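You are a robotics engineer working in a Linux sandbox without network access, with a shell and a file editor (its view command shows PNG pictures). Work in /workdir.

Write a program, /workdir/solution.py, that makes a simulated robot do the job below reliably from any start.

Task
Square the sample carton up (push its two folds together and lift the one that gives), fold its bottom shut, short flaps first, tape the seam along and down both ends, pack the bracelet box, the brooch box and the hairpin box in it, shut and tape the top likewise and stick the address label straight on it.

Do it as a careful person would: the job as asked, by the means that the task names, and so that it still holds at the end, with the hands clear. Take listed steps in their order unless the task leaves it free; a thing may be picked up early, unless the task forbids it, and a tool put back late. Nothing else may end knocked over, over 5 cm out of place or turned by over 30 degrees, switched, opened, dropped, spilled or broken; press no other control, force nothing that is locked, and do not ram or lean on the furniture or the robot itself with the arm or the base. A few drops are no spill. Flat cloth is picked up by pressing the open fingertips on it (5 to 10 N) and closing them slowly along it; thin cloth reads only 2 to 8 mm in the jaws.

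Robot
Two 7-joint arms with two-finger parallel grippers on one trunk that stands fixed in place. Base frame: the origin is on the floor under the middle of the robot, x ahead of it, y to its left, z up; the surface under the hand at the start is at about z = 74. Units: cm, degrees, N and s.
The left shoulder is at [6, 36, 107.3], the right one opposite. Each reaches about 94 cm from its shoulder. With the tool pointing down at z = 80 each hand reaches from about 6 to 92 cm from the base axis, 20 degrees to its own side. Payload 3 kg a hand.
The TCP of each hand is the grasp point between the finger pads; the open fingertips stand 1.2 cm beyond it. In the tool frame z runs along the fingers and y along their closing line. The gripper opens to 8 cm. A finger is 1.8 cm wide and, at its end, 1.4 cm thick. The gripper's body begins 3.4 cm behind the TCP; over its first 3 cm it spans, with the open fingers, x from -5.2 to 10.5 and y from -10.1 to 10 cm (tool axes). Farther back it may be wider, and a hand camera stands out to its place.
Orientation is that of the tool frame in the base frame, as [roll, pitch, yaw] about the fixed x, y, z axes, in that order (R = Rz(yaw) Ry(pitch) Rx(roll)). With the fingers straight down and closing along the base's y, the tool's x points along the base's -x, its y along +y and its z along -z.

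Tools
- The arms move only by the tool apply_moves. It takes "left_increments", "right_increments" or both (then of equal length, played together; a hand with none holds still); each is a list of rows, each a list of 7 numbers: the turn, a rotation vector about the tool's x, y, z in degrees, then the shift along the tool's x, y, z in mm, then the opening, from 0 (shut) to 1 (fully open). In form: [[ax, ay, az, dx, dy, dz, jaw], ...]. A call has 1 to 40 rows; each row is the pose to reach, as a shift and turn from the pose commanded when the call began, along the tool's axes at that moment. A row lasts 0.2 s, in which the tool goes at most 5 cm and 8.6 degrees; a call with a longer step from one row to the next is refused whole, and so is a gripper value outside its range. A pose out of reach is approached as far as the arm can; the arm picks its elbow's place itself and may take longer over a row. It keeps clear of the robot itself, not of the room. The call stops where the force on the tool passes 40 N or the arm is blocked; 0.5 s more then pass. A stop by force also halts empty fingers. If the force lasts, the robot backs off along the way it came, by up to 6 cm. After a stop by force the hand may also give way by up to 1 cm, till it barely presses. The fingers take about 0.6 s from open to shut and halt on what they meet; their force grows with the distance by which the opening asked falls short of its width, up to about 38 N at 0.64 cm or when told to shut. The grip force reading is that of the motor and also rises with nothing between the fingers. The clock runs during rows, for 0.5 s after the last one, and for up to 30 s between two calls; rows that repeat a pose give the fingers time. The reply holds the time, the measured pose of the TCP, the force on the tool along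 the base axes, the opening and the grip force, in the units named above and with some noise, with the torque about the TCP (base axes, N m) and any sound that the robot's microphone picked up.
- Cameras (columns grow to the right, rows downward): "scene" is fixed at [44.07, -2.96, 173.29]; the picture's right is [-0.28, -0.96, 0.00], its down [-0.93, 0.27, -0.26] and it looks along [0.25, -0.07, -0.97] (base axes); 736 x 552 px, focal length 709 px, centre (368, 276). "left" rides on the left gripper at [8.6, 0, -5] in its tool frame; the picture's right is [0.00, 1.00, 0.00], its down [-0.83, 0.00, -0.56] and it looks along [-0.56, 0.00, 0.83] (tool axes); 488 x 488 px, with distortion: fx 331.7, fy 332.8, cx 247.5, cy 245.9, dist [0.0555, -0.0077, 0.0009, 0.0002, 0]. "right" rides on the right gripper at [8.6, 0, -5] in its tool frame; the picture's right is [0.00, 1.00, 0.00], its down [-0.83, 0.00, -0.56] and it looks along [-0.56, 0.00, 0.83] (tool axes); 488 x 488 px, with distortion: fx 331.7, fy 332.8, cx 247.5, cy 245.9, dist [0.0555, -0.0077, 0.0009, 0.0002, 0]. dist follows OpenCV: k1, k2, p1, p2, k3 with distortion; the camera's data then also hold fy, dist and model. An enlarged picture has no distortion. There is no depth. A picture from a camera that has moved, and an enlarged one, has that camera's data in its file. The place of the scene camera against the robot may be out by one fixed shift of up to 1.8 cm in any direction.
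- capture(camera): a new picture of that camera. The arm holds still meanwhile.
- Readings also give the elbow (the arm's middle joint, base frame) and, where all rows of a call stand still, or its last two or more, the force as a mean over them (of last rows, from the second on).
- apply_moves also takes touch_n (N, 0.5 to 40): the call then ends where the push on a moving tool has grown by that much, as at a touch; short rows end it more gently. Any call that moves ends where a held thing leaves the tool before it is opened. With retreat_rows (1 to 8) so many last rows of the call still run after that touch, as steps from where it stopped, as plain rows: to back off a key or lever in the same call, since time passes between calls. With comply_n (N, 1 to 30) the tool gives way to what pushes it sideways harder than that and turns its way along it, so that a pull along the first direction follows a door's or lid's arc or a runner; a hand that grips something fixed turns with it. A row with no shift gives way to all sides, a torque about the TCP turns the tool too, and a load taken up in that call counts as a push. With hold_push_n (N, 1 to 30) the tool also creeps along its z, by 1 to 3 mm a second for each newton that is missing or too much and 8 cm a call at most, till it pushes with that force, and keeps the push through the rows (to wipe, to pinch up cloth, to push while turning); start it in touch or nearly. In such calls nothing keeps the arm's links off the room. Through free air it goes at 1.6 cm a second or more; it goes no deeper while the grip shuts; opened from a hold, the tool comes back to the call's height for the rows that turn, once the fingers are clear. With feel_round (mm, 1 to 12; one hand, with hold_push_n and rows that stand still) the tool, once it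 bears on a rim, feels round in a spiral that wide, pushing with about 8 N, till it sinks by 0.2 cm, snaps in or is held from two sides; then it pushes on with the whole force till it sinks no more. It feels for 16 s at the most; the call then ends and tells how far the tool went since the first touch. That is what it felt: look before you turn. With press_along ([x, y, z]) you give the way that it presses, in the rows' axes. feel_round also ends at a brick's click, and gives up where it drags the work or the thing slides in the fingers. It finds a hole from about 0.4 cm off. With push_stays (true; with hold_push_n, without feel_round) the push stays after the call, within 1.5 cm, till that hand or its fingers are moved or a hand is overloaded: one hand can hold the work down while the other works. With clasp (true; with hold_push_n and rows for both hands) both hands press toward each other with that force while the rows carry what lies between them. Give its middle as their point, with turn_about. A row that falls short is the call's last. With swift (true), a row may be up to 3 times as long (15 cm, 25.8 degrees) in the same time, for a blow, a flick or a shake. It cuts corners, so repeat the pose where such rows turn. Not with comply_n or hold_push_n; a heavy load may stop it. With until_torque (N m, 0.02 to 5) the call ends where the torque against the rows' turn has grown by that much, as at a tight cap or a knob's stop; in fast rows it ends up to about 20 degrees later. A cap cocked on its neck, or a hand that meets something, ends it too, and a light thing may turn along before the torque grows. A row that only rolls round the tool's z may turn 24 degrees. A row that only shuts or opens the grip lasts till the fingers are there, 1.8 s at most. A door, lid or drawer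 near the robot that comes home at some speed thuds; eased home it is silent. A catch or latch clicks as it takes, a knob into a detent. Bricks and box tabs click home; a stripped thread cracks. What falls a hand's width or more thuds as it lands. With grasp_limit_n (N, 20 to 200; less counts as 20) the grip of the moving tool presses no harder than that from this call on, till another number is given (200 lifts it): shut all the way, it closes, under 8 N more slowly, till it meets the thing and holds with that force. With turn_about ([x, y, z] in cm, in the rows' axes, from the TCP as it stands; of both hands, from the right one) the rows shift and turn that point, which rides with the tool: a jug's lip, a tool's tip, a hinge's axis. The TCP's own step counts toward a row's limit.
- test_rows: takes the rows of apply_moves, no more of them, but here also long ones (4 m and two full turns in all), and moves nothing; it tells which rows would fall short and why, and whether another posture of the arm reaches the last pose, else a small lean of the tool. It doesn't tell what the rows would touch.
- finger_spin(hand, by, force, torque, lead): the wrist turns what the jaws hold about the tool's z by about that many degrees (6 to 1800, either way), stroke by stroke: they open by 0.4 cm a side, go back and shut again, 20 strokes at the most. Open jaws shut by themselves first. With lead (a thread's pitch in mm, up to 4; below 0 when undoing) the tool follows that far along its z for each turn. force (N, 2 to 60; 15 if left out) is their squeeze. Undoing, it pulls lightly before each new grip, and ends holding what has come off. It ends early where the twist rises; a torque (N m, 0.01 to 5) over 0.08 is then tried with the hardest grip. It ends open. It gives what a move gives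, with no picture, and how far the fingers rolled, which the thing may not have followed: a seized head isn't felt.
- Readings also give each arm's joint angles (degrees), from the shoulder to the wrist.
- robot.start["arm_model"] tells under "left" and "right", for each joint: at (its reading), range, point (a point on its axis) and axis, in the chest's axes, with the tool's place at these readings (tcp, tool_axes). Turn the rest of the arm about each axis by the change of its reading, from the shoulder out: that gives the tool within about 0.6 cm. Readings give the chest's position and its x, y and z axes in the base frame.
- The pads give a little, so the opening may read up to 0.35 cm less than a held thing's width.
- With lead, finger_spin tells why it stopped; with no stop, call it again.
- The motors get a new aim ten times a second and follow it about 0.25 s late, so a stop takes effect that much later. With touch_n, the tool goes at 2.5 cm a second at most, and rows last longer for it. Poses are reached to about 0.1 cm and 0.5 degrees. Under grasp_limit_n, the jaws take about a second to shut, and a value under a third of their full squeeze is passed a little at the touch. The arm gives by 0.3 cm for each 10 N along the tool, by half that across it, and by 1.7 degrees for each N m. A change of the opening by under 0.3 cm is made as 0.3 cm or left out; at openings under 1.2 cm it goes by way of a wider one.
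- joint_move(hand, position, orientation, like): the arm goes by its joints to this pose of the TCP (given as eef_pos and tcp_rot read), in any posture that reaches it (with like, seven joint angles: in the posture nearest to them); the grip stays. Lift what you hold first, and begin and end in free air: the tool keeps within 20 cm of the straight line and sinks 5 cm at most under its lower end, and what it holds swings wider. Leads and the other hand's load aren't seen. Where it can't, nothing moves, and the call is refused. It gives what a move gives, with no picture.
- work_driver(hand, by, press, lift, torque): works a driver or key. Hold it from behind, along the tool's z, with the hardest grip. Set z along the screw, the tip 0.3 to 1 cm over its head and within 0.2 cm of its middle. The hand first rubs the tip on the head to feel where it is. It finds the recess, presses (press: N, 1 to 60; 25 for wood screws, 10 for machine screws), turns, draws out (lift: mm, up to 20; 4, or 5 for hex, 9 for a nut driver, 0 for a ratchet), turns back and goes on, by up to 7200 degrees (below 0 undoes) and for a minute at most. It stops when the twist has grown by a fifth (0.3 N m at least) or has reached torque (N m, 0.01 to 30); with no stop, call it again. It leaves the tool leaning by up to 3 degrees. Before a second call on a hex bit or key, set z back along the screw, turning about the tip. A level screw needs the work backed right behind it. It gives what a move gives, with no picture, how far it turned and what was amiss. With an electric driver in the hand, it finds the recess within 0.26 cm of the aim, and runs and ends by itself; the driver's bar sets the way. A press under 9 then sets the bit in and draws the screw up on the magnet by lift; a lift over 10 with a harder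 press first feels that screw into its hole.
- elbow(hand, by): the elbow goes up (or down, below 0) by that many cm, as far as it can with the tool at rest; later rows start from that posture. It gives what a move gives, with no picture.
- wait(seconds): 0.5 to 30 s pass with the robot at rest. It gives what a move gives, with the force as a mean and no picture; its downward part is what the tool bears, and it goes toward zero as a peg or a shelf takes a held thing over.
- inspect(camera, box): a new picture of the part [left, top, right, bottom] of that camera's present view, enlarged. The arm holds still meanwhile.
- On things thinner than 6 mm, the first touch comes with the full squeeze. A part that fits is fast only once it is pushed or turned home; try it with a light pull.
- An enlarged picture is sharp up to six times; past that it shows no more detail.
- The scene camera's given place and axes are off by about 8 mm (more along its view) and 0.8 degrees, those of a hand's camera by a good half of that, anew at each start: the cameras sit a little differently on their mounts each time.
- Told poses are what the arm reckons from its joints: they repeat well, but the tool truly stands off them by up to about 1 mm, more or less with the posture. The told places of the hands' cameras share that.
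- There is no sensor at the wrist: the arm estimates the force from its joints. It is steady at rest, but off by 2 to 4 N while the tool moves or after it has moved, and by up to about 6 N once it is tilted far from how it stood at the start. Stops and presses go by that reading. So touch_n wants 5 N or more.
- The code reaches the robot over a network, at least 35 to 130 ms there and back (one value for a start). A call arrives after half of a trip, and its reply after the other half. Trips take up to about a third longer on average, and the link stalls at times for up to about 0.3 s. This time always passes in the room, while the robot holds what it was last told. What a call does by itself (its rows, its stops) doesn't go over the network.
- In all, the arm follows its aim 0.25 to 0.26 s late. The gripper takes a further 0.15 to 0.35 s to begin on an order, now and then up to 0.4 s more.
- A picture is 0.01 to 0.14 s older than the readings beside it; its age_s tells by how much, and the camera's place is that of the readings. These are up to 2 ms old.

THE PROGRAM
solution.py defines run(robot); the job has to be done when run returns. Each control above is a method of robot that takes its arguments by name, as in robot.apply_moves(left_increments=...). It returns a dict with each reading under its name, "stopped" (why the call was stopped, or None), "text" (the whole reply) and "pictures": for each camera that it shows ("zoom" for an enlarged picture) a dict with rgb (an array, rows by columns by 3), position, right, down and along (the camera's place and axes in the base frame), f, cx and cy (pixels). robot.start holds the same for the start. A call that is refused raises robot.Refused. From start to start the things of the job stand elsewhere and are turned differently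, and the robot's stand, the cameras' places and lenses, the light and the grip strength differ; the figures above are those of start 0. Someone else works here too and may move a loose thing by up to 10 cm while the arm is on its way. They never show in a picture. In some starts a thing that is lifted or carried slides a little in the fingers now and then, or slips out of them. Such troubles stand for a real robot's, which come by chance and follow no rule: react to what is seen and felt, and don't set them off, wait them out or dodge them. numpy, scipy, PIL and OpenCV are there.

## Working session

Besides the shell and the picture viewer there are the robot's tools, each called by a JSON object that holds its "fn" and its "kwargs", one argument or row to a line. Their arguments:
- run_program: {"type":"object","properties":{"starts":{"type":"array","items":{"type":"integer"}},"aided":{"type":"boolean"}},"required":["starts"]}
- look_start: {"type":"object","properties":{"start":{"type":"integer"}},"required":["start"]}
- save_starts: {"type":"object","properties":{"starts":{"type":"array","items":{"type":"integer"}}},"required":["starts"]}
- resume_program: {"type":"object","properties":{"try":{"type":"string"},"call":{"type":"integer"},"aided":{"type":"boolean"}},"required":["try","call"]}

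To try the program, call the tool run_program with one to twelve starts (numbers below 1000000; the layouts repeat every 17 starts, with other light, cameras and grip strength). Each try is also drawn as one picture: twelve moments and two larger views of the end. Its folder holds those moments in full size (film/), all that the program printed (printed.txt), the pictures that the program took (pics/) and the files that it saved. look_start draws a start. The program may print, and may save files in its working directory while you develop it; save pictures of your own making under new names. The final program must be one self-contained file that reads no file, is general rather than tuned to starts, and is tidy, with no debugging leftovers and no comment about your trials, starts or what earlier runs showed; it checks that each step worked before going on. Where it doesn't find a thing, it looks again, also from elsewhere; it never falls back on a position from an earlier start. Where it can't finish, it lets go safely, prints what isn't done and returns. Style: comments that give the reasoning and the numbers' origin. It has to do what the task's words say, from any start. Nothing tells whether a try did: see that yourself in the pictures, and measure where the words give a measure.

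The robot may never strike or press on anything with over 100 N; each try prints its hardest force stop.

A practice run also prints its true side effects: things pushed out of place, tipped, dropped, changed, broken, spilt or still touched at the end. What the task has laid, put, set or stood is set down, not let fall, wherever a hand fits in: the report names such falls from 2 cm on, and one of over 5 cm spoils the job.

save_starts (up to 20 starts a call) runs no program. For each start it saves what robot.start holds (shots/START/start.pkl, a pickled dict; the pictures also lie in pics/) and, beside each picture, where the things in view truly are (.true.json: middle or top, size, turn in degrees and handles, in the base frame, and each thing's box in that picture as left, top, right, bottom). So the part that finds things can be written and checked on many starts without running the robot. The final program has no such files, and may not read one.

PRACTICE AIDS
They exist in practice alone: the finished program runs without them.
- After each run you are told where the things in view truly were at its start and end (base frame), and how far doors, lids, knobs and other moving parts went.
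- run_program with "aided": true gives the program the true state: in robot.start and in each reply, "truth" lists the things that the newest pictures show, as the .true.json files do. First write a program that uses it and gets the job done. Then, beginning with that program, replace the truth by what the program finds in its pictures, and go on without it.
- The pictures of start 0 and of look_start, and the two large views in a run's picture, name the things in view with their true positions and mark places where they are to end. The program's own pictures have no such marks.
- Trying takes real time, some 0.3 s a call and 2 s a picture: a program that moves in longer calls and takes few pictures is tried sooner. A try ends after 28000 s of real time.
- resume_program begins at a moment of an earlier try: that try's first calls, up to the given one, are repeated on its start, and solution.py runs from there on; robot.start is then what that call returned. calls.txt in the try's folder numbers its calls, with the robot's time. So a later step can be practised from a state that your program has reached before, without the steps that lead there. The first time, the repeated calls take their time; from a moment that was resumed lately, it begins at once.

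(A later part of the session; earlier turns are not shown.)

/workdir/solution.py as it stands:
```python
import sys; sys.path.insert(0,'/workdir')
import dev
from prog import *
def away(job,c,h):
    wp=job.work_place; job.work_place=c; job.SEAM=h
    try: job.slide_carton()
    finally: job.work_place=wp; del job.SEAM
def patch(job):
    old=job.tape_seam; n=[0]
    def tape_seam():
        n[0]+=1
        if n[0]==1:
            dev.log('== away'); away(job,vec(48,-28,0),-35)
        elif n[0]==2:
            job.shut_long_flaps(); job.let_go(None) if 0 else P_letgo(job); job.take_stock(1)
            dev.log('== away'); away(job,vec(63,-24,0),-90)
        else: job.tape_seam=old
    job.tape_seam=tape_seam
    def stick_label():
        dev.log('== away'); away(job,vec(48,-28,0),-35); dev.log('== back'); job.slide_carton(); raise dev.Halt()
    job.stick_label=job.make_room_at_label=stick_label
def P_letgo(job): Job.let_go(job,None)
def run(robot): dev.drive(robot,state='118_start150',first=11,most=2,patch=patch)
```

```bash
cd /workdir; ls; wc -l src/*.py; cat tools/full.sh
```

```text
__pycache__
base.py
dev.py
drops.py
exp.py
kin.py
pics
pipe.py
prog.py
runs
shots
solution.py
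src
start0
tools
view
   372 src/a_base.py
   213 src/b_things.py
   488 src/c_eyes.py
  1067 src/d_job.py
  2140 total
#!/bin/bash
# full.sh [until[:n]] [most setbacks]
printf "import sys; sys.path.insert(0,'/workdir')\nimport dev\ndef run(robot): dev.drive(robot,until='$1',most=${2:-3})\n" > /workdir/solution.py
cd /workdir; python3 -c "import dev"
```

```bash
cd /workdir; cat src/a_base.py
```

```text
"""Set up a folding carton, pack three gift boxes in it, tape it shut and label it.

Lengths are in cm, angles in degrees, forces in N, all in the robot's base frame.
Everything is found with the two hand cameras, which are first calibrated on the table.
"""
import collections
import contextlib
import copy
import functools
import itertools
import math
from dataclasses import dataclass, field, replace

import cv2
import numpy as np
from scipy import ndimage
from scipy.optimize import least_squares
from scipy.spatial import ConvexHull
from scipy.spatial.transform import Rotation

X, Y, Z = np.eye(3)
HANDS = ('left', 'right')
OTHER = {'left': 'right', 'right': 'left'}
TABLE = 74.0
SHOULDER = {'left': np.array([6.0, 36.0, 107.3]), 'right': np.array([6.0, -36.0, 107.3])}
OPEN = 8.0      # the jaws' full opening
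TIP = 1.2       # the fingertips stand this far beyond the TCP


class Snag(Exception):
    """A step did not go as planned."""


class Slip(Snag):
    """A held thing has left the fingers."""


# ---------------------------------------------------------------- geometry

def vec(*values):
    return np.array(values, float)


def first(items):
    return items[0]


def unit(v):
    return np.asarray(v, float) / np.linalg.norm(v)


def level(v):
    return vec(v[0], v[1], 0)


def sind(angle):
    return math.sin(math.radians(angle))


def cosd(angle):
    return math.cos(math.radians(angle))


def wrap(angle, period=360):
    return (angle + period / 2) % period - period / 2


def direction(heading):
    return vec(cosd(heading), sind(heading), 0)


def heading_of(v):
    return math.degrees(math.atan2(v[1], v[0]))


def turned(axis, angle):
    return cv2.Rodrigues(unit(axis) * math.radians(angle))[0]


def rotvec(R):
    return Rotation.from_matrix(R).as_rotvec(degrees=True)


def angle_between(Ra, Rb):
    return float(np.linalg.norm(rotvec(Ra.T @ Rb)))


def tool(toward, lean, camera):
    """Tool axes: fingers leaning from straight down toward a level direction, camera (tool x) on a given side."""
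    z = toward * sind(lean) - Z * cosd(lean)
    x = unit(camera - z * (camera @ z))
    return np.column_stack([x, np.cross(z, x), z])


def upright(camera):
    """Tool axes with the fingers straight down."""
    return tool(X, 0, camera)


@dataclass
class Pose:
    """A place and axes; for a hand also the opening of its jaws (None leaves it as it is)."""
    p: np.ndarray
    R: np.ndarray
    gap: float = None

    def __add__(self, shift):
        return Pose(self.p + shift, self.R, self.gap)

    def __matmul__(self, other):
        return Pose(self.p + self.R @ other.p, self.R @ other.R, other.gap)

    def inverse(self):
        return Pose(-self.R.T @ self.p, self.R.T)

    def place(self, points):
        return np.asarray(points, float) @ self.R.T + self.p

    def at_height(self, z):
        return Pose(vec(self.p[0], self.p[1], z), self.R, self.gap)

    def opened(self, gap):
        return Pose(self.p, self.R, gap)

    @property
    def heading(self):
        return heading_of(self.R[:, 0])

    @property
    def angles(self):
        return Rotation.from_matrix(self.R).as_euler('xyz', degrees=True)


def lying_at(p, heading):
    return Pose(np.asarray(p, float), turned(Z, heading))


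def posed(p, angles):
    """The pose with this roll, pitch and yaw."""
    return Pose(np.asarray(p, float), Rotation.from_euler('xyz', angles, degrees=True).as_matrix())


def tip_at(point, R, edge, gap):
    """The pose that puts the fingertips' end, `edge` along tool x from their middle, on a point."""
    return Pose(point - R @ vec(edge, 0, TIP), R, gap)


def patch(middle, heading, length, width):
    """A block over a rectangle of the table."""
    return lying_at(level(middle) + TABLE * Z, heading), vec(length, width, 20)


def clearance(points, blocks):
    """Least distance from points to blocks (pose of the middle, size); below 0 inside one."""
    least = math.inf
    for pose, size in blocks:
        q = np.abs((points - pose.p) @ pose.R) - np.asarray(size) / 2
        least = min(least, (np.linalg.norm(np.maximum(q, 0), axis=1) + np.minimum(q.max(axis=1), 0)).min())
    return least


# ---------------------------------------------------------------- arms

class Arms:
    """Moves in the base frame, on top of the robot's tool-frame rows."""

    PARK = {'left': Pose(vec(45, 42, 108), upright(-X)), 'right': Pose(vec(45, -45, 108), upright(-X))}

    def __init__(self, robot):
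        self.robot = robot
        self.readings = robot.start
        self.aim = {hand: self.pose(hand) for hand in HANDS}

    def call(self, control, **arguments):
        reply = getattr(self.robot, control)(**arguments)
        if 'left_eef_pos' in reply:
            self.readings = reply
        return reply

    @staticmethod
    def snag(stopped):
        return (Slip if 'left the tool' in stopped else Snag)(stopped)

    def pose(self, hand):
        return posed(self.readings[hand + '_eef_pos'], self.readings[hand + '_tcp_rot']).opened(self.width(hand))

    def width(self, hand):
        return self.readings[hand + '_gripper_width']

    def force(self, hand):
        return vec(*self.readings[hand + '_ft_force'])

    def wait(self, seconds):
        self.call('wait', seconds=seconds)

    def rows(self, ways, step, turn):
        """Cut the hands' ways into equally many poses, each within step and turn of the last."""
        rows = {hand: [self.aim[hand]] for hand in ways}
        for goals in zip(*ways.values()):
            legs = {hand: (rows[hand][-1], goal) for hand, goal in zip(ways, goals)}
            count = max(1, *(math.ceil(max(np.linalg.norm(b.p - a.p) / step, angle_between(a.R, b.R) / turn) - 1e-6)
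                             for a, b in legs.values()))
            for hand, (a, b) in legs.items():
                swing, gap = rotvec(a.R.T @ b.R), a.gap if b.gap is None else b.gap
                for t in np.arange(1, count + 1) / count:
                    R = a.R @ Rotation.from_rotvec(swing * t, degrees=True).as_matrix()
                    rows[hand].append(Pose(a.p + t * (b.p - a.p), R, a.gap + t * (gap - a.gap)))
        return {hand: poses[1:] for hand, poses in rows.items()}

    def move(self, ways, step=3.0, turn=7.0, settle=0, **options):
        """Go through poses ({hand: pose or list}) in straight lines; True if a touch that was asked for came."""
        rows = self.rows({hand: way if isinstance(way, list) else [way] for hand, way in ways.items()}, step, turn)
        rows = {hand: poses + poses[-1:] * settle for hand, poses in rows.items()}
        for row in range(0, len(next(iter(rows.values()))), 40):
            increments = {}
            for hand, poses in rows.items():
                back = self.aim[hand].inverse()
                increments[hand + '_increments'] = [
                    [*map(float, rotvec(q.R)), *map(float, 10 * q.p), float(np.clip(q.gap / OPEN, 0, 1))]
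                    for q in (back @ pose for pose in poses[row:row + 40])]
            stopped = self.call('apply_moves', **increments, **options)['stopped']
            for hand, poses in rows.items():
                self.aim[hand] = poses[row:row + 40][-1]
            short = [hand for hand in rows if np.linalg.norm(self.pose(hand).p - self.aim[hand].p) > 1.6
                     or angle_between(self.pose(hand).R, self.aim[hand].R) > 6]
            if stopped or short:
                for hand in rows:
                    self.aim[hand] = self.pose(hand).opened(self.aim[hand].gap)
                if stopped and 'touch_n' in options and 'as was asked' in stopped:
                    return True
                raise self.snag(stopped or f'the {short[0]} hand fell short of its pose')
        return False

    def go(self, hand, way, **options):
        return self.move({hand: way}, **options)

    def together(self, stations, **options):
        """Take both hands through a list of {hand: pose}."""
        return self.move({hand: [poses[hand] for poses in stations] for hand in HANDS}, **options)

    def shift(self, hand, by, **options):
        return self.go(hand, self.aim[hand] + by, **options)

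    def grip(self, hand, gap, **options):
        self.aim[hand] = self.aim[hand].opened(gap)
        self.go(hand, self.aim[hand], settle=5, **options)

    def within_reach(self, hand, pose):
        """The pose, drawn toward the shoulder where the reach ends."""
        while self.spare_reach(hand, pose) < -0.5:
            pose += unit(level(SHOULDER[hand] - pose.p)) / 2
        return pose

    def column(self, hand, pose, z):
        """The way up from a pose to height z."""
        return [self.within_reach(hand, pose.at_height(height))
                for height in np.linspace(pose.p[2], z, math.ceil((z - pose.p[2]) / 4) + 1)[1:]]

    def follow(self, ways, **options):
        """Move along ways of unequal length; a hand that is through waits at its end."""
        ways = {hand: way for hand, way in ways.items() if way}
        if ways:
            count = max(map(len, ways.values()))
            self.move({hand: way + way[-1:] * (count - len(way)) for hand, way in ways.items()}, **options)

    def rise(self, z, *hands):
        low = [hand for hand in hands if self.aim[hand].p[2] < z - 1]
        self.follow({hand: self.column(hand, self.aim[hand], z) for hand in low}, step=4.5)

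    def unwind(self, hand, z):
        """Raise the whole arm about its shoulder. That works even where the wrist's joints are at their limits."""
        shoulder = lying_at(SHOULDER[hand], 0)
        way = [self.aim[hand]]
        axis = np.cross(way[0].p - shoulder.p, Z)
        while way[-1].p[2] < z:
            way.append(shoulder @ Pose(0 * X, turned(axis, 3)) @ shoulder.inverse() @ way[-1])
        self.go(hand, way)

    @staticmethod
    def posture(hand, pose):
        """Joint angles near the usual elbow-up posture for a pose."""
        side = 1 if hand == 'left' else -1
        bearing = heading_of(pose.p - SHOULDER[hand])
        tilt = Rotation.align_vectors([-Z], [pose.R[:, 2]])[0]
        # Joint 7 runs from -209 to 119 and follows the tool's yaw against the arm's bearing.
        roll = wrap(side * (heading_of(-tilt.apply(pose.R[:, 0])) - bearing) + 45) - 45
        return [-side * bearing, 15, 0, 120, 0, 50, roll]

    def swing(self, hand, pose, like=None):
        """Go by the joints, which also sets the arm's posture."""
        reply = self.call('joint_move', hand=hand, position=[float(x) for x in pose.p],
                          orientation=[float(x) for x in pose.angles],
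                          like=[float(x) for x in like or self.posture(hand, pose)])
        self.aim[hand] = (self.pose(hand) if reply['stopped'] else pose).opened(self.aim[hand].gap)
        if reply['stopped']:
            raise self.snag(reply['stopped'])

    def lower_elbow(self, hand, z):
        """In straight moves the elbow creeps upward, which takes the wrist through its singular posture."""
        by = z - self.readings[hand + '_elbow'][2]
        if by < -2:
            self.call('elbow', hand=hand, by=float(by))

    def hop(self, goals, high, like=None):
        """Up, across by the joints and straight down to the goals."""
        self.rise(high, *goals)
        ways = {hand: self.column(hand, goal, max(high, goal.p[2]))[::-1] + [goal] for hand, goal in goals.items()}
        # The hand whose goal lies clearer of the other hand goes first.
        order = sorted(goals, key=lambda hand: -np.linalg.norm(ways[hand][0].p - self.aim[OTHER[hand]].p))
        for hand in order:
            try:
                self.swing(hand, ways[hand][0], like and like.get(hand))
            except self.robot.Refused:
                # No direct way: a hand that is still to move steps aside, and this one starts afresh.
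                for other in order[order.index(hand):][::-1]:
                    self.swing(other, self.PARK[other].at_height(high))
                self.swing(hand, ways[hand][0], like and like.get(hand))
        self.follow({hand: way for hand, way in ways.items()
                     if len(way) > 1 or way[0].gap not in (None, self.aim[hand].gap)}, step=4.5)

    def crossing(self, hand, goal):
        """A straight way to the goal on which the hand spins in the sense that its last joint has room for."""
        start, side = self.aim[hand], 1 if hand == 'left' else -1
        spin = (side * (self.posture(hand, goal)[6] - self.posture(hand, start)[6])
                + heading_of(goal.p - SHOULDER[hand]) - heading_of(start.p - SHOULDER[hand]))
        lean = Rotation.from_matrix((turned(Z, spin) @ start.R).T @ goal.R).as_rotvec()
        return [Pose(start.p + t * (goal.p - start.p), turned(Z, t * spin) @ start.R @ cv2.Rodrigues(t * lean)[0],
                     start.gap) for t in np.linspace(0, 1, 17)]

    def carry(self, hand, goal, load, blocks):
        """Take a load (points in the tool's axes) to over the goal, no higher than it must go: it might slip."""
        way = self.crossing(hand, goal)
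        points = np.vstack([part - pose.p[2] * Z for pose in way
                            for part in (pose.place(load), self.outline(hand, pose))])
        z = max(way[0].p[2], goal.p[2])
        while clearance(points + z * Z, blocks) < 1.5 and z < 125:
            z += 1
        self.go(hand, [self.within_reach(hand, pose.at_height(z)) for pose in way], step=2.5, settle=1)

    def park(self, *hands, high=108):
        self.hop({hand: self.PARK[hand].at_height(high) for hand in hands
                  if np.linalg.norm(self.aim[hand].p - self.PARK[hand].at_height(high).p) > 1}, high)

    def give_way(self, hand, point):
        """Park a hand, and farther out if the other one is to work at a point on its side."""
        if abs(point[1] - self.PARK[hand].p[1]) > 32:
            self.park(hand)
        else:
            self.hop({hand: self.PARK[hand] + vec(-10, math.copysign(23, self.PARK[hand].p[1]), 4)}, 108)

    def outline(self, hand, pose):
        """Points on the outside of a hand and its wrist, for judging room."""
        half = pose.gap / 2
        points = [(x, y, z) for x in (-2, 2) for y in np.linspace(-10.1, 10.1, 9) for z in (-3.4, -10)]
        points += [(x, y, z) for x, z in ((-5.2, -4.2), (6.7, -3.2), (10.5, -3.2)) for y in (-1.7, 0, 1.7)]
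        points += [(x, s * (half + y), z) for x in (-0.9, 0.9) for s in (-1, 1) for y, z in ((1.4, TIP), (2.6, -3.4))]
        # The wrist's housing begins 11 cm behind the TCP, on the side of the shoulder;
        # the forearm bulges toward the other arm.
        aside = unit(np.cross(pose.R[:, 2], SHOULDER[hand] - pose.p))
        inward, inner = np.cross(aside, pose.R[:, 2]), aside if hand == 'right' else -aside
        housing = [pose.p - back * pose.R[:, 2] + d * inward + s * inner
                   for d in (4, 8, 12, 17) for s, back in ((-5, 11), (0, 11), (5, 11), (9, 14), (13.5, 14))]
        return np.vstack([pose.place(points), housing])

    def spare_roll(self, hand, pose):
        """How much farther the last joint could turn in the usual posture."""
        return 164 - abs(self.posture(hand, pose)[6] + 45)

    @staticmethod
    def spare_reach(hand, pose):
        """How much farther the wrist, 21 cm behind the TCP, could go from the shoulder."""
        return 78.5 - np.linalg.norm(pose.p - 21 * pose.R[:, 2] - SHOULDER[hand])
```

```bash
cd /workdir; cat src/b_things.py
```

```text
# ---------------------------------------------------------------- the things' shapes

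@dataclass
class Shape:
    """What a camera sees of a thing: solid blocks (pose of the middle, size), further lines, spots of one colour.

    covers are blocks that only hide what lies behind them.
    """
    blocks: list
    lines: list = ()
    colour: str = 'wood'
    spots: np.ndarray = field(default_factory=lambda: np.zeros((0, 3)))
    covers: list = ()

    def at(self, pose):
        return Shape([(pose @ block, size) for block, size in self.blocks], [pose.place(line) for line in self.lines],
                     self.colour, pose.place(self.spots), [(pose @ block, size) for block, size in self.covers])

    def strokes(self):
        """The two ends of every short piece of the edges."""
        lines = [pose.place(line) for pose, size in self.blocks for line in block_edges(*size)] + list(self.lines)
        return np.vstack([line[:-1] for line in lines]), np.vstack([line[1:] for line in lines])

    def hides(self, points, eye):
        """Whether a block lies between each point and the eye."""
        hidden = np.zeros(len(points), bool)
        for pose, size in (*self.blocks, *self.covers):
            start, ray, half = (points - pose.p) @ pose.R, (eye - points) @ pose.R + 1e-9, np.asarray(size) / 2 - 0.02
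            crossings = np.sort([(-half - start) / ray, (half - start) / ray], axis=0)
            hidden |= np.maximum(crossings[0].max(axis=1), 0) < np.minimum(crossings[1].min(axis=1), 1)
        return hidden


@functools.cache
def block_edges(*size):
    return [np.linspace(corner, corner + size[axis] * np.eye(3)[axis], round(size[axis]) + 1)
            for corner in np.array(list(itertools.product((-0.5, 0.5), repeat=3))) * size
            for axis in range(3) if corner[axis] < 0 and size[axis] > 1]


def block(middle, size):
    return lying_at(middle, 0), size


def ring(middle, radius, start=0, end=360):
    angles = np.linspace(start, end, round(radius * (end - start) / 45) + 5)
    return np.array([middle + radius * direction(angle) for angle in angles])


def polygon(corners):
    return np.vstack([np.linspace(a, b, round(np.linalg.norm(b - a)) + 1)
                      for a, b in zip(corners, corners[1:] + corners[:1])])


def spots(middle, length, width, count=6):
    steps = np.linspace(-0.5, 0.5, count)
    return np.array([middle + vec(length * x, width * y, 0) for x in steps for y in steps])


# Colours, as the logarithms of red over green and of blue over green, less those of the table's wood.
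PALETTE = {'wood': (0, 0), 'card': (0.11, -0.17), 'print': (0.32, -0.23), 'tape': (0.24, -0.68), 'red': (1.0, 0),
           'white': (-0.13, 0.26), 'blue': (-0.48, 0.62), 'bracelet': (0.3, 1.1), 'brooch': (-0.21, 0.03),
           'hairpin': (-0.09, -0.19)}

# The carton, measured between the middles of its card: hinge to hinge, wall height, flap length, thickness.
LONG, WIDE, WALL, FLAP, CARD = 22.36, 15.36, 9.6, 7.5, 0.36
SHORT_FLAPS, LONG_FLAPS = ('left', 'right'), ('near', 'far')

# Gift boxes: length, width, height. A box's axes run along these three from its middle.
BOXES = {'bracelet': vec(10.5, 5.0, 3.2), 'brooch': vec(7.5, 5.2, 3.6), 'hairpin': vec(9.5, 4.4, 3.0)}

# The tape gun's axes: from the handle's middle toward the nose, to the roll's side, and away from the steel plate.
ROLL, ROLLER = vec(13.0, 2.65, 0), vec(23.2, -3.2, 0)       # their middles; the radii are 5.35 and 1.2
NOSE_TIP = vec(24.4, 0, -2.9)       # how far the nose and the plate stand out
TAIL = vec(-3.4, 0, 0)
HANDLE = block((0.7, 0, 0), (12.85, 2.0, 2.45))
PLATE = polygon([vec(u, v, -2.9) for u, v in ((5.3, 4), (16, 4), (24.2, -3.2), (23.5, -4.2), (19, -3.1), (5.3, -1.55))])
GUN_BODY = block((14.85, 1.8, -0.25), (19.1, 12.4, 5.3))
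GUN_OUTLINE = np.vstack([ring(ROLL, 5.35), PLATE, np.linspace(-5.7 * X, 5 * X, 6)])
GUN_LEVEL = TABLE + 2.9     # the handle's height when it lies on its plate

# Its blue parts are the handle and the roll's hub. Three crossed blocks stand for the round roll.
GUN = Shape(blocks=[HANDLE],
            lines=[ring(ROLL + w * Z, radius) for w in (2.4, -2.4) for radius in (5.35, 3.64)]
            + [ring(ROLLER + (0.3, 0.1, 2.4), 1.2), PLATE],
            colour='blue',
            spots=np.vstack([spots(ROLL + 2.4 * Z, 4.4, 4.4, 4)]
                            + [spots(out * Z, 10, 1, 4) @ turned(X, angle)
                               for angle, out in ((0, 1.25), (90, 1.02), (180, 1.25), (270, 1.02))]),
            covers=[(lying_at(ROLL, angle), (7.5, 7.5, 4.8)) for angle in (0, 30, 60)]
            + [block((11, 1.2, -2.7), (11.4, 5.5, 0.4))])
# Seen from ahead, the tape's two edges on their way to the roller.
GUN_NOSE = Shape([], [np.linspace((19, -4.2, w), (23.2, -4.4, w), 9) for w in (-2.4, 2.4)], 'tape',
                 spots(0 * X, 2.5, 4, 4) @ turned(X, 90) + (21.8, -4.4, 0))


def on_its_plate(gun):
    return gun.R[2, 2] > cosd(5) and gun.p[2] < GUN_LEVEL + 1


def gun_grip(slide=0.0, turn=0.0):
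    """The hand's pose in the gun's axes. It leans so that the handle's tail bears on it: the gun is nose-heavy.

    The jaws leave the gun free to slide along itself and to turn about that tail.
    """
    tail = vec(-3.2, 0, 1.2)
    return Pose(tail + slide * X, turned(Y, turn)) @ Pose(vec(5.27, 0, 0.08) - tail, tool(X, 27, X))


# The label lies on its feeder and overhangs it. Its axes: from its middle away from the overhang, to the left, up.
LABEL, FEEDER = vec(11.4, 7.6), vec(11.8, 12.0, 7.5)
BARE_LABEL = Shape([block((0, 0, 0), (11.6, 7.7, 0.06))], (), 'white', spots(0.05 * Z, 10.4, 6.6))
FED_LABEL = replace(BARE_LABEL, blocks=BARE_LABEL.blocks + [block((3.05, 0, -3.87), (10.75, 11.8, 7.25))])

# The leaflet is a tent of card. Its axes: from the middle of its front edge to the back, to the left, up.
PANEL = Pose(vec(4.82, 0, 13.25), turned(Y, -70))
LEAFLET = Shape([(PANEL, (28.2, 42, 0.1))], (), 'white', PANEL.place(spots(0.1 * Z, 26, 40, 12)))

# The open fingers' sharp edges, in the tool's axes: the tip, both sides of the light back, and the dark pad's foot.
FINGERS = Shape([], [np.linspace(*np.multiply(ends, (1, side, 1)), 12) for side in (-1, 1) for ends in (
    ((0.9, 4.2, 1), (0.9, 5.3, 1)), ((0.9, 4.9, 0.9), (0.9, 4.9, -0.5)), ((0.9, 5.4, 0.9), (0.9, 5.4, -0.5)),
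    ((0.9, 4.9, -0.5), (-0.9, 4.9, -0.5)))])


def box_shape(name, on_side=False):
    """A box shows its lid, which ends half a centimetre over the table. It has its colour all round."""
    length, width, height = BOXES[name]
    if on_side:
        top = spots(width / 2 * Z, length - 1, height - 1) @ turned(X, 90)
    else:
        top = spots(height / 2 * Z, length - 1, width - 1)
    return Shape([block((0, 0, 0.2), (length, width, height - 0.6))], (), name, top)


@dataclass
class Carton:
    """Where the carton is and how it is folded.

    It lies (on a long wall), stands bottom up (on its open top flaps) or stands upright (on its shut bottom).
    a runs along the seam from the left end to the right one, n across it to the far side.
    skew is the angle from a to the end walls. flaps are the upper four: 0 stands open, 90 is shut.
    """
    c: np.ndarray
    heading: float
    stage: str = 'lying'
    skew: float = 2.0
    flaps: dict = field(default_factory=lambda: dict.fromkeys(SHORT_FLAPS + LONG_FLAPS, 0.0))

    @property
    def a(self):
        return direction(self.heading)

    @property
    def n(self):
        return direction(self.heading + 90)

    @property
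    def rim(self):
        """Height of the long flaps' hinges; the short flaps hinge one thickness lower."""
        return TABLE + WALL + (FLAP + 0.1 if self.stage == 'bottom up' else CARD / 2)

    @property
    def height(self):
        if self.stage == 'lying':
            return TABLE + CARD + WIDE * sind(self.skew)
        return self.rim + FLAP * max(0, *(cosd(angle) for angle in self.flaps.values()))

    @property
    def loose(self):
        """The angles that may have changed and that can be seen."""
        if self.skew < 80:
            return ('skew',)
        return LONG_FLAPS if self.flaps['near'] > 20 else ('skew',) + SHORT_FLAPS + LONG_FLAPS

    def inward(self, side):
        return {'left': self.a, 'right': -self.a, 'near': self.n, 'far': -self.n}[side]

    def folded(self, **flaps):
        return replace(self, flaps={**self.flaps, **flaps})

    def shape(self):
        """Four walls with a flap at either end; the hinges between the walls lie on their inner faces."""
        lower = 90 if self.stage == 'upright' else 0
        across, blocks = direction(self.skew), []
        for side, along, middle, length in (('near', X, -7.5 * across, 22), ('far', -X, 7.5 * across, 22),
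                                            ('left', -across, -11 * X, 15), ('right', across, 11 * X, 15)):
            inward = np.cross(Z, along)
            wall = Pose(middle - CARD / 2 * inward, np.column_stack([along, inward, Z]))
            height = WALL - 2 * CARD * (side in SHORT_FLAPS)
            blocks.append((wall, (length - 0.2, CARD, height)))
            for up, angle in ((1, self.flaps[side]), (-1, lower)):
                hinge = Pose(up * height / 2 * Z, turned(X, -up * angle))
                blocks.append((wall @ hinge @ lying_at(up * FLAP / 2 * Z, 0), (length - 2 * CARD, CARD, FLAP)))
        if self.stage == 'lying':
            # The far wall is on top and shows its print.
            return Shape(blocks, (), 'print', spots(0 * X, 9, 4) @ turned(X, 90) + 7.5 * across + CARD * Y).at(
                Pose(self.c + (TABLE + CARD + 7.5 * sind(self.skew)) * Z, np.column_stack([self.a, Z, -self.n])))
        return Shape(blocks).at(lying_at(self.c + (self.rim - WALL / 2) * Z, self.heading))

    def solids(self):
        """Blocks that a hand has to keep clear of."""
        size = vec(LONG + CARD, WIDE + CARD, self.rim - TABLE)
        body = [(lying_at(self.c + (TABLE + size[2] / 2) * Z, self.heading), size)] if self.skew > 80 else []
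        return self.shape().blocks + body

    def on_flap(self, side, angle, out, face):
        """A point on a flap at this angle, `out` from its hinge, on its inner (1) or outer (-1) face."""
        m = self.inward(side)
        along, normal = m * sind(angle) + Z * cosd(angle), m * cosd(angle) - Z * sind(angle)
        hinge = self.c - (WIDE if side in LONG_FLAPS else LONG) / 2 * m + self.rim * Z
        return hinge + out * along + face * CARD / 2 * normal
```

```bash
cd /workdir; sed -n 1,250p src/c_eyes.py
```

```text
# ---------------------------------------------------------------- pictures

@dataclass
class Camera:
    """What is learnt about a hand's camera: its mount's error, in its own axes, and the table's tint as it sees it."""
    mount: Pose = field(default_factory=lambda: lying_at((0, 0, 0), 0))
    wood: np.ndarray = field(default_factory=lambda: vec(0.17, -0.3))


class View:
    """An undistorted picture from a hand's camera, with the camera's calibrated pose."""

    def __init__(self, picture, hand, tool_pose, camera):
        self.hand, self.tool, self.camera = hand, tool_pose, camera
        self.focal, self.centre = vec(picture['f'], picture.get('fy', picture['f'])), vec(picture['cx'], picture['cy'])
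        K = np.array([[self.focal[0], 0, self.centre[0]], [0, self.focal[1], self.centre[1]], [0, 0, 1]])
        self.size = picture['rgb'].shape[1::-1]
        maps = cv2.initUndistortRectifyMap(K, vec(*picture.get('dist', [0] * 5)), None, K, self.size, cv2.CV_32FC1)
        self.rgb = cv2.remap(picture['rgb'], *maps, cv2.INTER_CUBIC, borderMode=cv2.BORDER_REPLICATE).astype(np.float32)
        axes = Rotation.from_matrix(np.column_stack([picture[axis] for axis in ('right', 'down', 'along')]))
        self.told = Pose(vec(*picture['position']), axes.as_matrix())
        # Pixels that show the room, and not the picture's rim or the hand's own fingers.
        usable = cv2.remap(np.ones(self.size[::-1], np.uint8), *maps, cv2.INTER_NEAREST)
        self.filled = cv2.erode(usable, np.ones((5, 5)), borderValue=0).astype(np.float32)
        for side in (-1, 1):
            finger = [(x, side * (tool_pose.gap / 2 + y), z) for x in (-1.1, 1.1)
                      for y, z in ((-0.1, 1.3), (1.6, 1.3), (0, -4.5), (3.4, -4.5))]
            cv2.fillConvexPoly(usable, cv2.convexHull(self.project(tool_pose.place(finger)).astype(np.int32)), 0)
        self.usable = cv2.erode(usable, np.ones((9, 9)), borderValue=0).astype(np.float32)
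        red, green, blue = np.log(self.rgb + 8).transpose(2, 0, 1)
        self.shades = np.dstack([(red + green + blue) / 3, red - green, blue - green])
        self.cue_maps = {}

    @property
    def pose(self):
        return self.told @ self.camera.mount

    def of_fingers(self):
        """The same picture with the fingers in it, from the camera's told place in the tool's axes."""
        view = copy.copy(self)
        view.told, view.camera, view.usable, view.cue_maps = self.tool.inverse() @ self.told, Camera(), self.filled, {}
        return view

    def colours(self):
        """For each pixel, the nearest colour of the palette."""
        tint = cv2.GaussianBlur(self.shades, (0, 0), 1)[..., 1:] - self.camera.wood
        return np.argmin([((tint - colour) ** 2) @ (1, 0.4) for colour in PALETTE.values()], axis=0)

    def shows(self, colour):
        shown = self.colours == list(PALETTE).index(colour)
        if colour == 'white':       # the grey floor has the same tint, but is darker than the table
            shown &= self.shades[..., 0] > np.median(self.shades[..., 0])
        return shown.astype(np.float32)

    def cues(self, blur, colour):
        """For each pixel its edge, as a vector at twice the angle of the edge's normal, and the share of a colour.

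        Twice the angle makes an edge count the same whichever side is the darker. The vector is nearly
        1 long on the crest of any clear edge, so that no single strong edge outweighs the rest.
        """
        if (blur, colour) not in self.cue_maps:
            smooth = cv2.GaussianBlur(self.shades, (0, 0), blur) * np.float32([1, 2, 1.3])
            dx, dy = (cv2.Sobel(smooth, -1, *way) * (blur / 8) for way in ((1, 0), (0, 1)))
            edge = np.dstack([(dx * dx - dy * dy).sum(axis=2), 2 * (dx * dy).sum(axis=2)])
            strength = np.sqrt(np.linalg.norm(edge, axis=2)) + 1e-6
            crest = cv2.dilate(strength, np.ones((2 * round(1.5 * blur) + 1,) * 2))
            cues = np.dstack([edge / (strength * (crest + 0.04))[..., None],
                              cv2.GaussianBlur(self.shows(colour), (0, 0), blur)])
            self.cue_maps[blur, colour] = cues * self.usable[..., None]
        return self.cue_maps[blur, colour]

    def project(self, points):
        pose = self.pose
        local = (points - pose.p) @ pose.R
        return local[..., :2] / np.maximum(local[..., 2:], 0.5) * self.focal + self.centre

    def on_plane(self, pixels, z):
        """Where these pixels' rays meet the level plane at height z."""
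        pose, flat = self.pose, (np.asarray(pixels) - self.centre) / self.focal
        rays = np.concatenate([flat, np.ones_like(flat[..., :1])], axis=-1) @ pose.R.T
        return pose.p + rays * (z - pose.p[2]) / np.minimum(rays[..., 2:], -1e-3)

    @staticmethod
    def read(image, pixels):
        """An image's values at pixels given in an array of rows by columns."""
        return cv2.remap(image, np.clip(pixels, -9, 9999).astype(np.float32), None, cv2.INTER_LINEAR)

    def sees(self, pixels):
        return self.read(self.usable, pixels) > 0.5


class Plan:
    """A level grid over the table, onto which views are laid."""

    def __init__(self, z, step, low=(15, -110), high=(115, 60)):
        x, y = np.meshgrid(np.arange(low[0], high[0], step), np.arange(low[1], high[1], step), indexing='ij')
        self.points, self.step = np.dstack([x, y, np.full_like(x, z)]), step

    def lay(self, view, image, farthest=75):
        """The image on this grid, and where the view covers it."""
        pixels = view.project(self.points)
        near = np.linalg.norm(self.points - view.pose.p, axis=2) < farthest
        return view.read(image, pixels), view.sees(pixels) & near


class Overlay:
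    """A shape laid over views. It scores how well the shape would fit them with slightly other parameters."""

    def __init__(self, views, shape_of, values, blur):
        def points_of(shape):
            return np.vstack([np.mean(shape.strokes(), axis=0), shape.spots])
        self.values, shape = values, shape_of(values)
        points, (starts, ends) = points_of(shape), shape.strokes()
        # The points at the present values, then how they move with each parameter.
        motion = np.array([points] + [(points_of(shape_of(values + step)) - points) / 0.1
                                      for step in 0.1 * np.eye(len(values))])
        self.layers, self.length = [], 1e-6
        for view in views:
            pose = view.pose
            seen = view.sees(view.project(points)[None])[0] & ~shape.hides(points, pose.p)
            if seen.sum() < 5:
                continue
            du, dv = (view.project(ends) - view.project(starts)).T
            length = np.hypot(du, dv) + 1e-9
            weights = np.zeros((len(points), 3))
            weights[:len(starts), :2] = np.column_stack([dv * dv - du * du, -2 * du * dv]) / length[:, None]
            self.length += length[seen[:len(starts)]].sum()
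            weights[len(starts):, 2] = 0.5 * length[seen[:len(starts)]].sum() / max(len(shape.spots), 1)
            local = motion[:, seen] @ pose.R
            local[0] -= pose.p @ pose.R
            pixels = max(1.0, round(blur * view.focal[0] / np.median(local[0, :, 2])))
            self.layers.append((view, view.cues(pixels, shape.colour), np.float32(local), np.float32(weights[seen])))

    def scores(self, trials):
        """For each trial: the length in pixels that lies on the pictures' edges, and the like for the colour."""
        offsets = np.column_stack([np.ones(len(trials)), trials - self.values]).astype(np.float32)
        total = np.zeros((len(trials), 3))
        for view, cues, local, weights in self.layers:
            at = np.tensordot(offsets, local, 1)
            pixels = at[..., :2] / np.maximum(at[..., 2:], 0.5) * np.float32(view.focal) + np.float32(view.centre)
            total += np.einsum('tpc,pc->tc', view.read(cues, pixels), weights)
        return np.column_stack([total[:, 0] + total[:, 1], total[:, 2]])


@dataclass
class Fit:
    values: np.ndarray
    score: float
    edges: float        # the share of the shape's visible edges that the pictures bear out
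    colour: float       # the share of its spots that have its colour


def fit(views, shape_of, starts, spread, keep=4, blurs=(0.6, 0.25, 0.08)):
    """The parameters, within `spread` of one of the starts, at which a shape fits the views best.

    Trials strewn over blurred pictures give a few candidates; each is then narrowed down on ever sharper ones.
    """
    random, spread = np.random.default_rng(0), np.asarray(spread, float)
    candidates = []
    for start in starts:
        overlay = Overlay(views, shape_of, np.asarray(start, float), blurs[0])
        # Things are mostly where they were expected, so half of the trials stay near the start.
        reach = np.repeat([1, 0.25], 3000 // max(2, len(starts)))[:, None] * spread
        trials = start + reach * random.uniform(-1, 1, reach.shape)
        candidates += zip(overlay.scores(trials).sum(axis=1), trials)
    candidates, fits = [values for _, values in sorted(candidates, key=lambda c: -c[0])], []
    while candidates and len(fits) < keep:
        values = candidates[0]
        candidates = [other for other in candidates[:200] if np.abs((other - values) / spread).max() > 0.3]
        for blur in blurs:
            overlay = Overlay(views, shape_of, values, blur)
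            # A step moves the shape's points by about as much as the pictures are blurred.
            levers = [np.linalg.norm(local[1:], axis=2).max(axis=1) for *_, local, _ in overlay.layers]
            lever = np.max(levers or [1], axis=0)
            scatter = np.diag(np.minimum((blur + 0.1) / (lever + 1e-6), spread / 2) ** 2) * 2
            for _ in range(7):
                trials = random.multivariate_normal(values, scatter, 120)
                best = trials[np.argsort(-overlay.scores(trials).sum(axis=1))[:15]]
                scatter = 0.4 * scatter + 0.6 * (best - values).T @ (best - values) / len(best)
                values = best.mean(axis=0)
        overlay = Overlay(views, shape_of, values, 0.08)
        (edges, colour), length = overlay.scores(values[None])[0], overlay.length
        fits.append(Fit(values, edges + colour - 0.15 * length, edges / length, 2 * colour / length))
    return max(fits, key=lambda f: f.score)


class Eyes:
    def __init__(self, arms):
        self.arms = arms
        self.cameras = {hand: Camera() for hand in HANDS}
        self.table = None       # the convex hull of what has been seen of it

    def look(self, *hands):
        arms = self.arms
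        return [View(arms.call('capture', camera=hand)['pictures'][hand], hand, arms.pose(hand), self.cameras[hand])
                for hand in hands]

    # ------------------------------------------------------------ calibration

    def learn_wood(self, views):
        """Before the robot lie mostly bare table and the flat carton. Wood is the tint that explains most of both."""
        plan = Plan(TABLE, 2, (42, -75), (78, 18))
        for hand, camera in self.cameras.items():
            laid = [plan.lay(view, cv2.blur(view.shades, (15, 15))) for view in views if view.hand == hand]
            tints = np.vstack([shades[seen][:, 1:] for shades, seen in laid])
            wood, card = ((np.abs(tints - tints[:, None] - PALETTE[colour]) < slack).all(axis=2)
                          for colour, slack in (('wood', (0.015, 0.04)), ('card', (0.04, 0.09))))
            camera.wood = tints[wood[(wood.sum(axis=1) + 0.6 * card.sum(axis=1)).argmax()]].mean(axis=0)

    def grain_matches(self, views, reach):
        """Pairs of pixels in two views that show the same spot of the table's grain."""
        plan, half = Plan(TABLE, 0.15), 16
        far = half + round(reach / plan.step)
        laid = []
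        for view in views:
            shades, seen = plan.lay(view, view.shades, 60)
            grain = cv2.GaussianBlur(shades[..., 0], (0, 0), 0.8) - cv2.GaussianBlur(shades[..., 0], (0, 0), 5)
            # Only bare wood is at the table's height. The flat carton is redder by 0.09 or more.
            bare = (np.abs(cv2.blur(shades, (12, 12))[..., 1:] - view.camera.wood) < (0.05, 0.15)).all(axis=2)
            laid.append((view, grain, cv2.erode((seen & bare).astype(np.uint8), np.ones((2 * half + 5,) * 2))))
        matches = []
        for (one, grain, seen), (two, other, also) in itertools.combinations(laid, 2):
            pairs = []
            for i, j in np.argwhere((seen & also)[far:-far:16, far:-far:16]) * 16 + far:
                likeness = cv2.matchTemplate(other[i - far:i + far + 1, j - far:j + far + 1],
                                             grain[i - half:i + half + 1, j - half:j + half + 1], cv2.TM_CCOEFF_NORMED)
                _, best, _, (col, row) = cv2.minMaxLoc(likeness)
                if best > 0.7 and 0 < min(row, col) and max(row, col) < len(likeness) - 1:
                    peak = [at + (c - a) / (2 * (2 * b - a - c) + 1e-9) for at, (a, b, c) in (
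                        (row, likeness[row - 1:row + 2, col]), (col, likeness[row, col - 1:col + 2]))]
                    pairs.append((plan.points[i, j], plan.points[i, j] + vec(*peak, far - half) * plan.step
                                  - (far - half) * plan.step))
            if pairs:
                here, there = np.swapaxes(pairs, 0, 1)
                matches.append((one, one.project(here), two, two.project(there)))
        return matches

    def calibrate(self, views):
        """Correct each camera's mount: the fingers show how it is shifted, the table's grain how it is turned."""
        tcp = {}        # in the camera's axes: where the TCP should be, and where the picture has it
        for hand in HANDS:
            own = [view.of_fingers() for view in views if view.hand == hand]
            # Their edges are only 0.5 cm apart, and would run together in the usual blur.
            found = fit(own, lambda p: FINGERS.at(lying_at(p, 0)), [0 * X], (1.3, 1, 1.5), 12, (0.15, 0.08))
            shift = self.accept(f'the {hand} gripper', found, 0.4)
            tcp[hand] = own[0].told.inverse().place([0 * X, shift])
```

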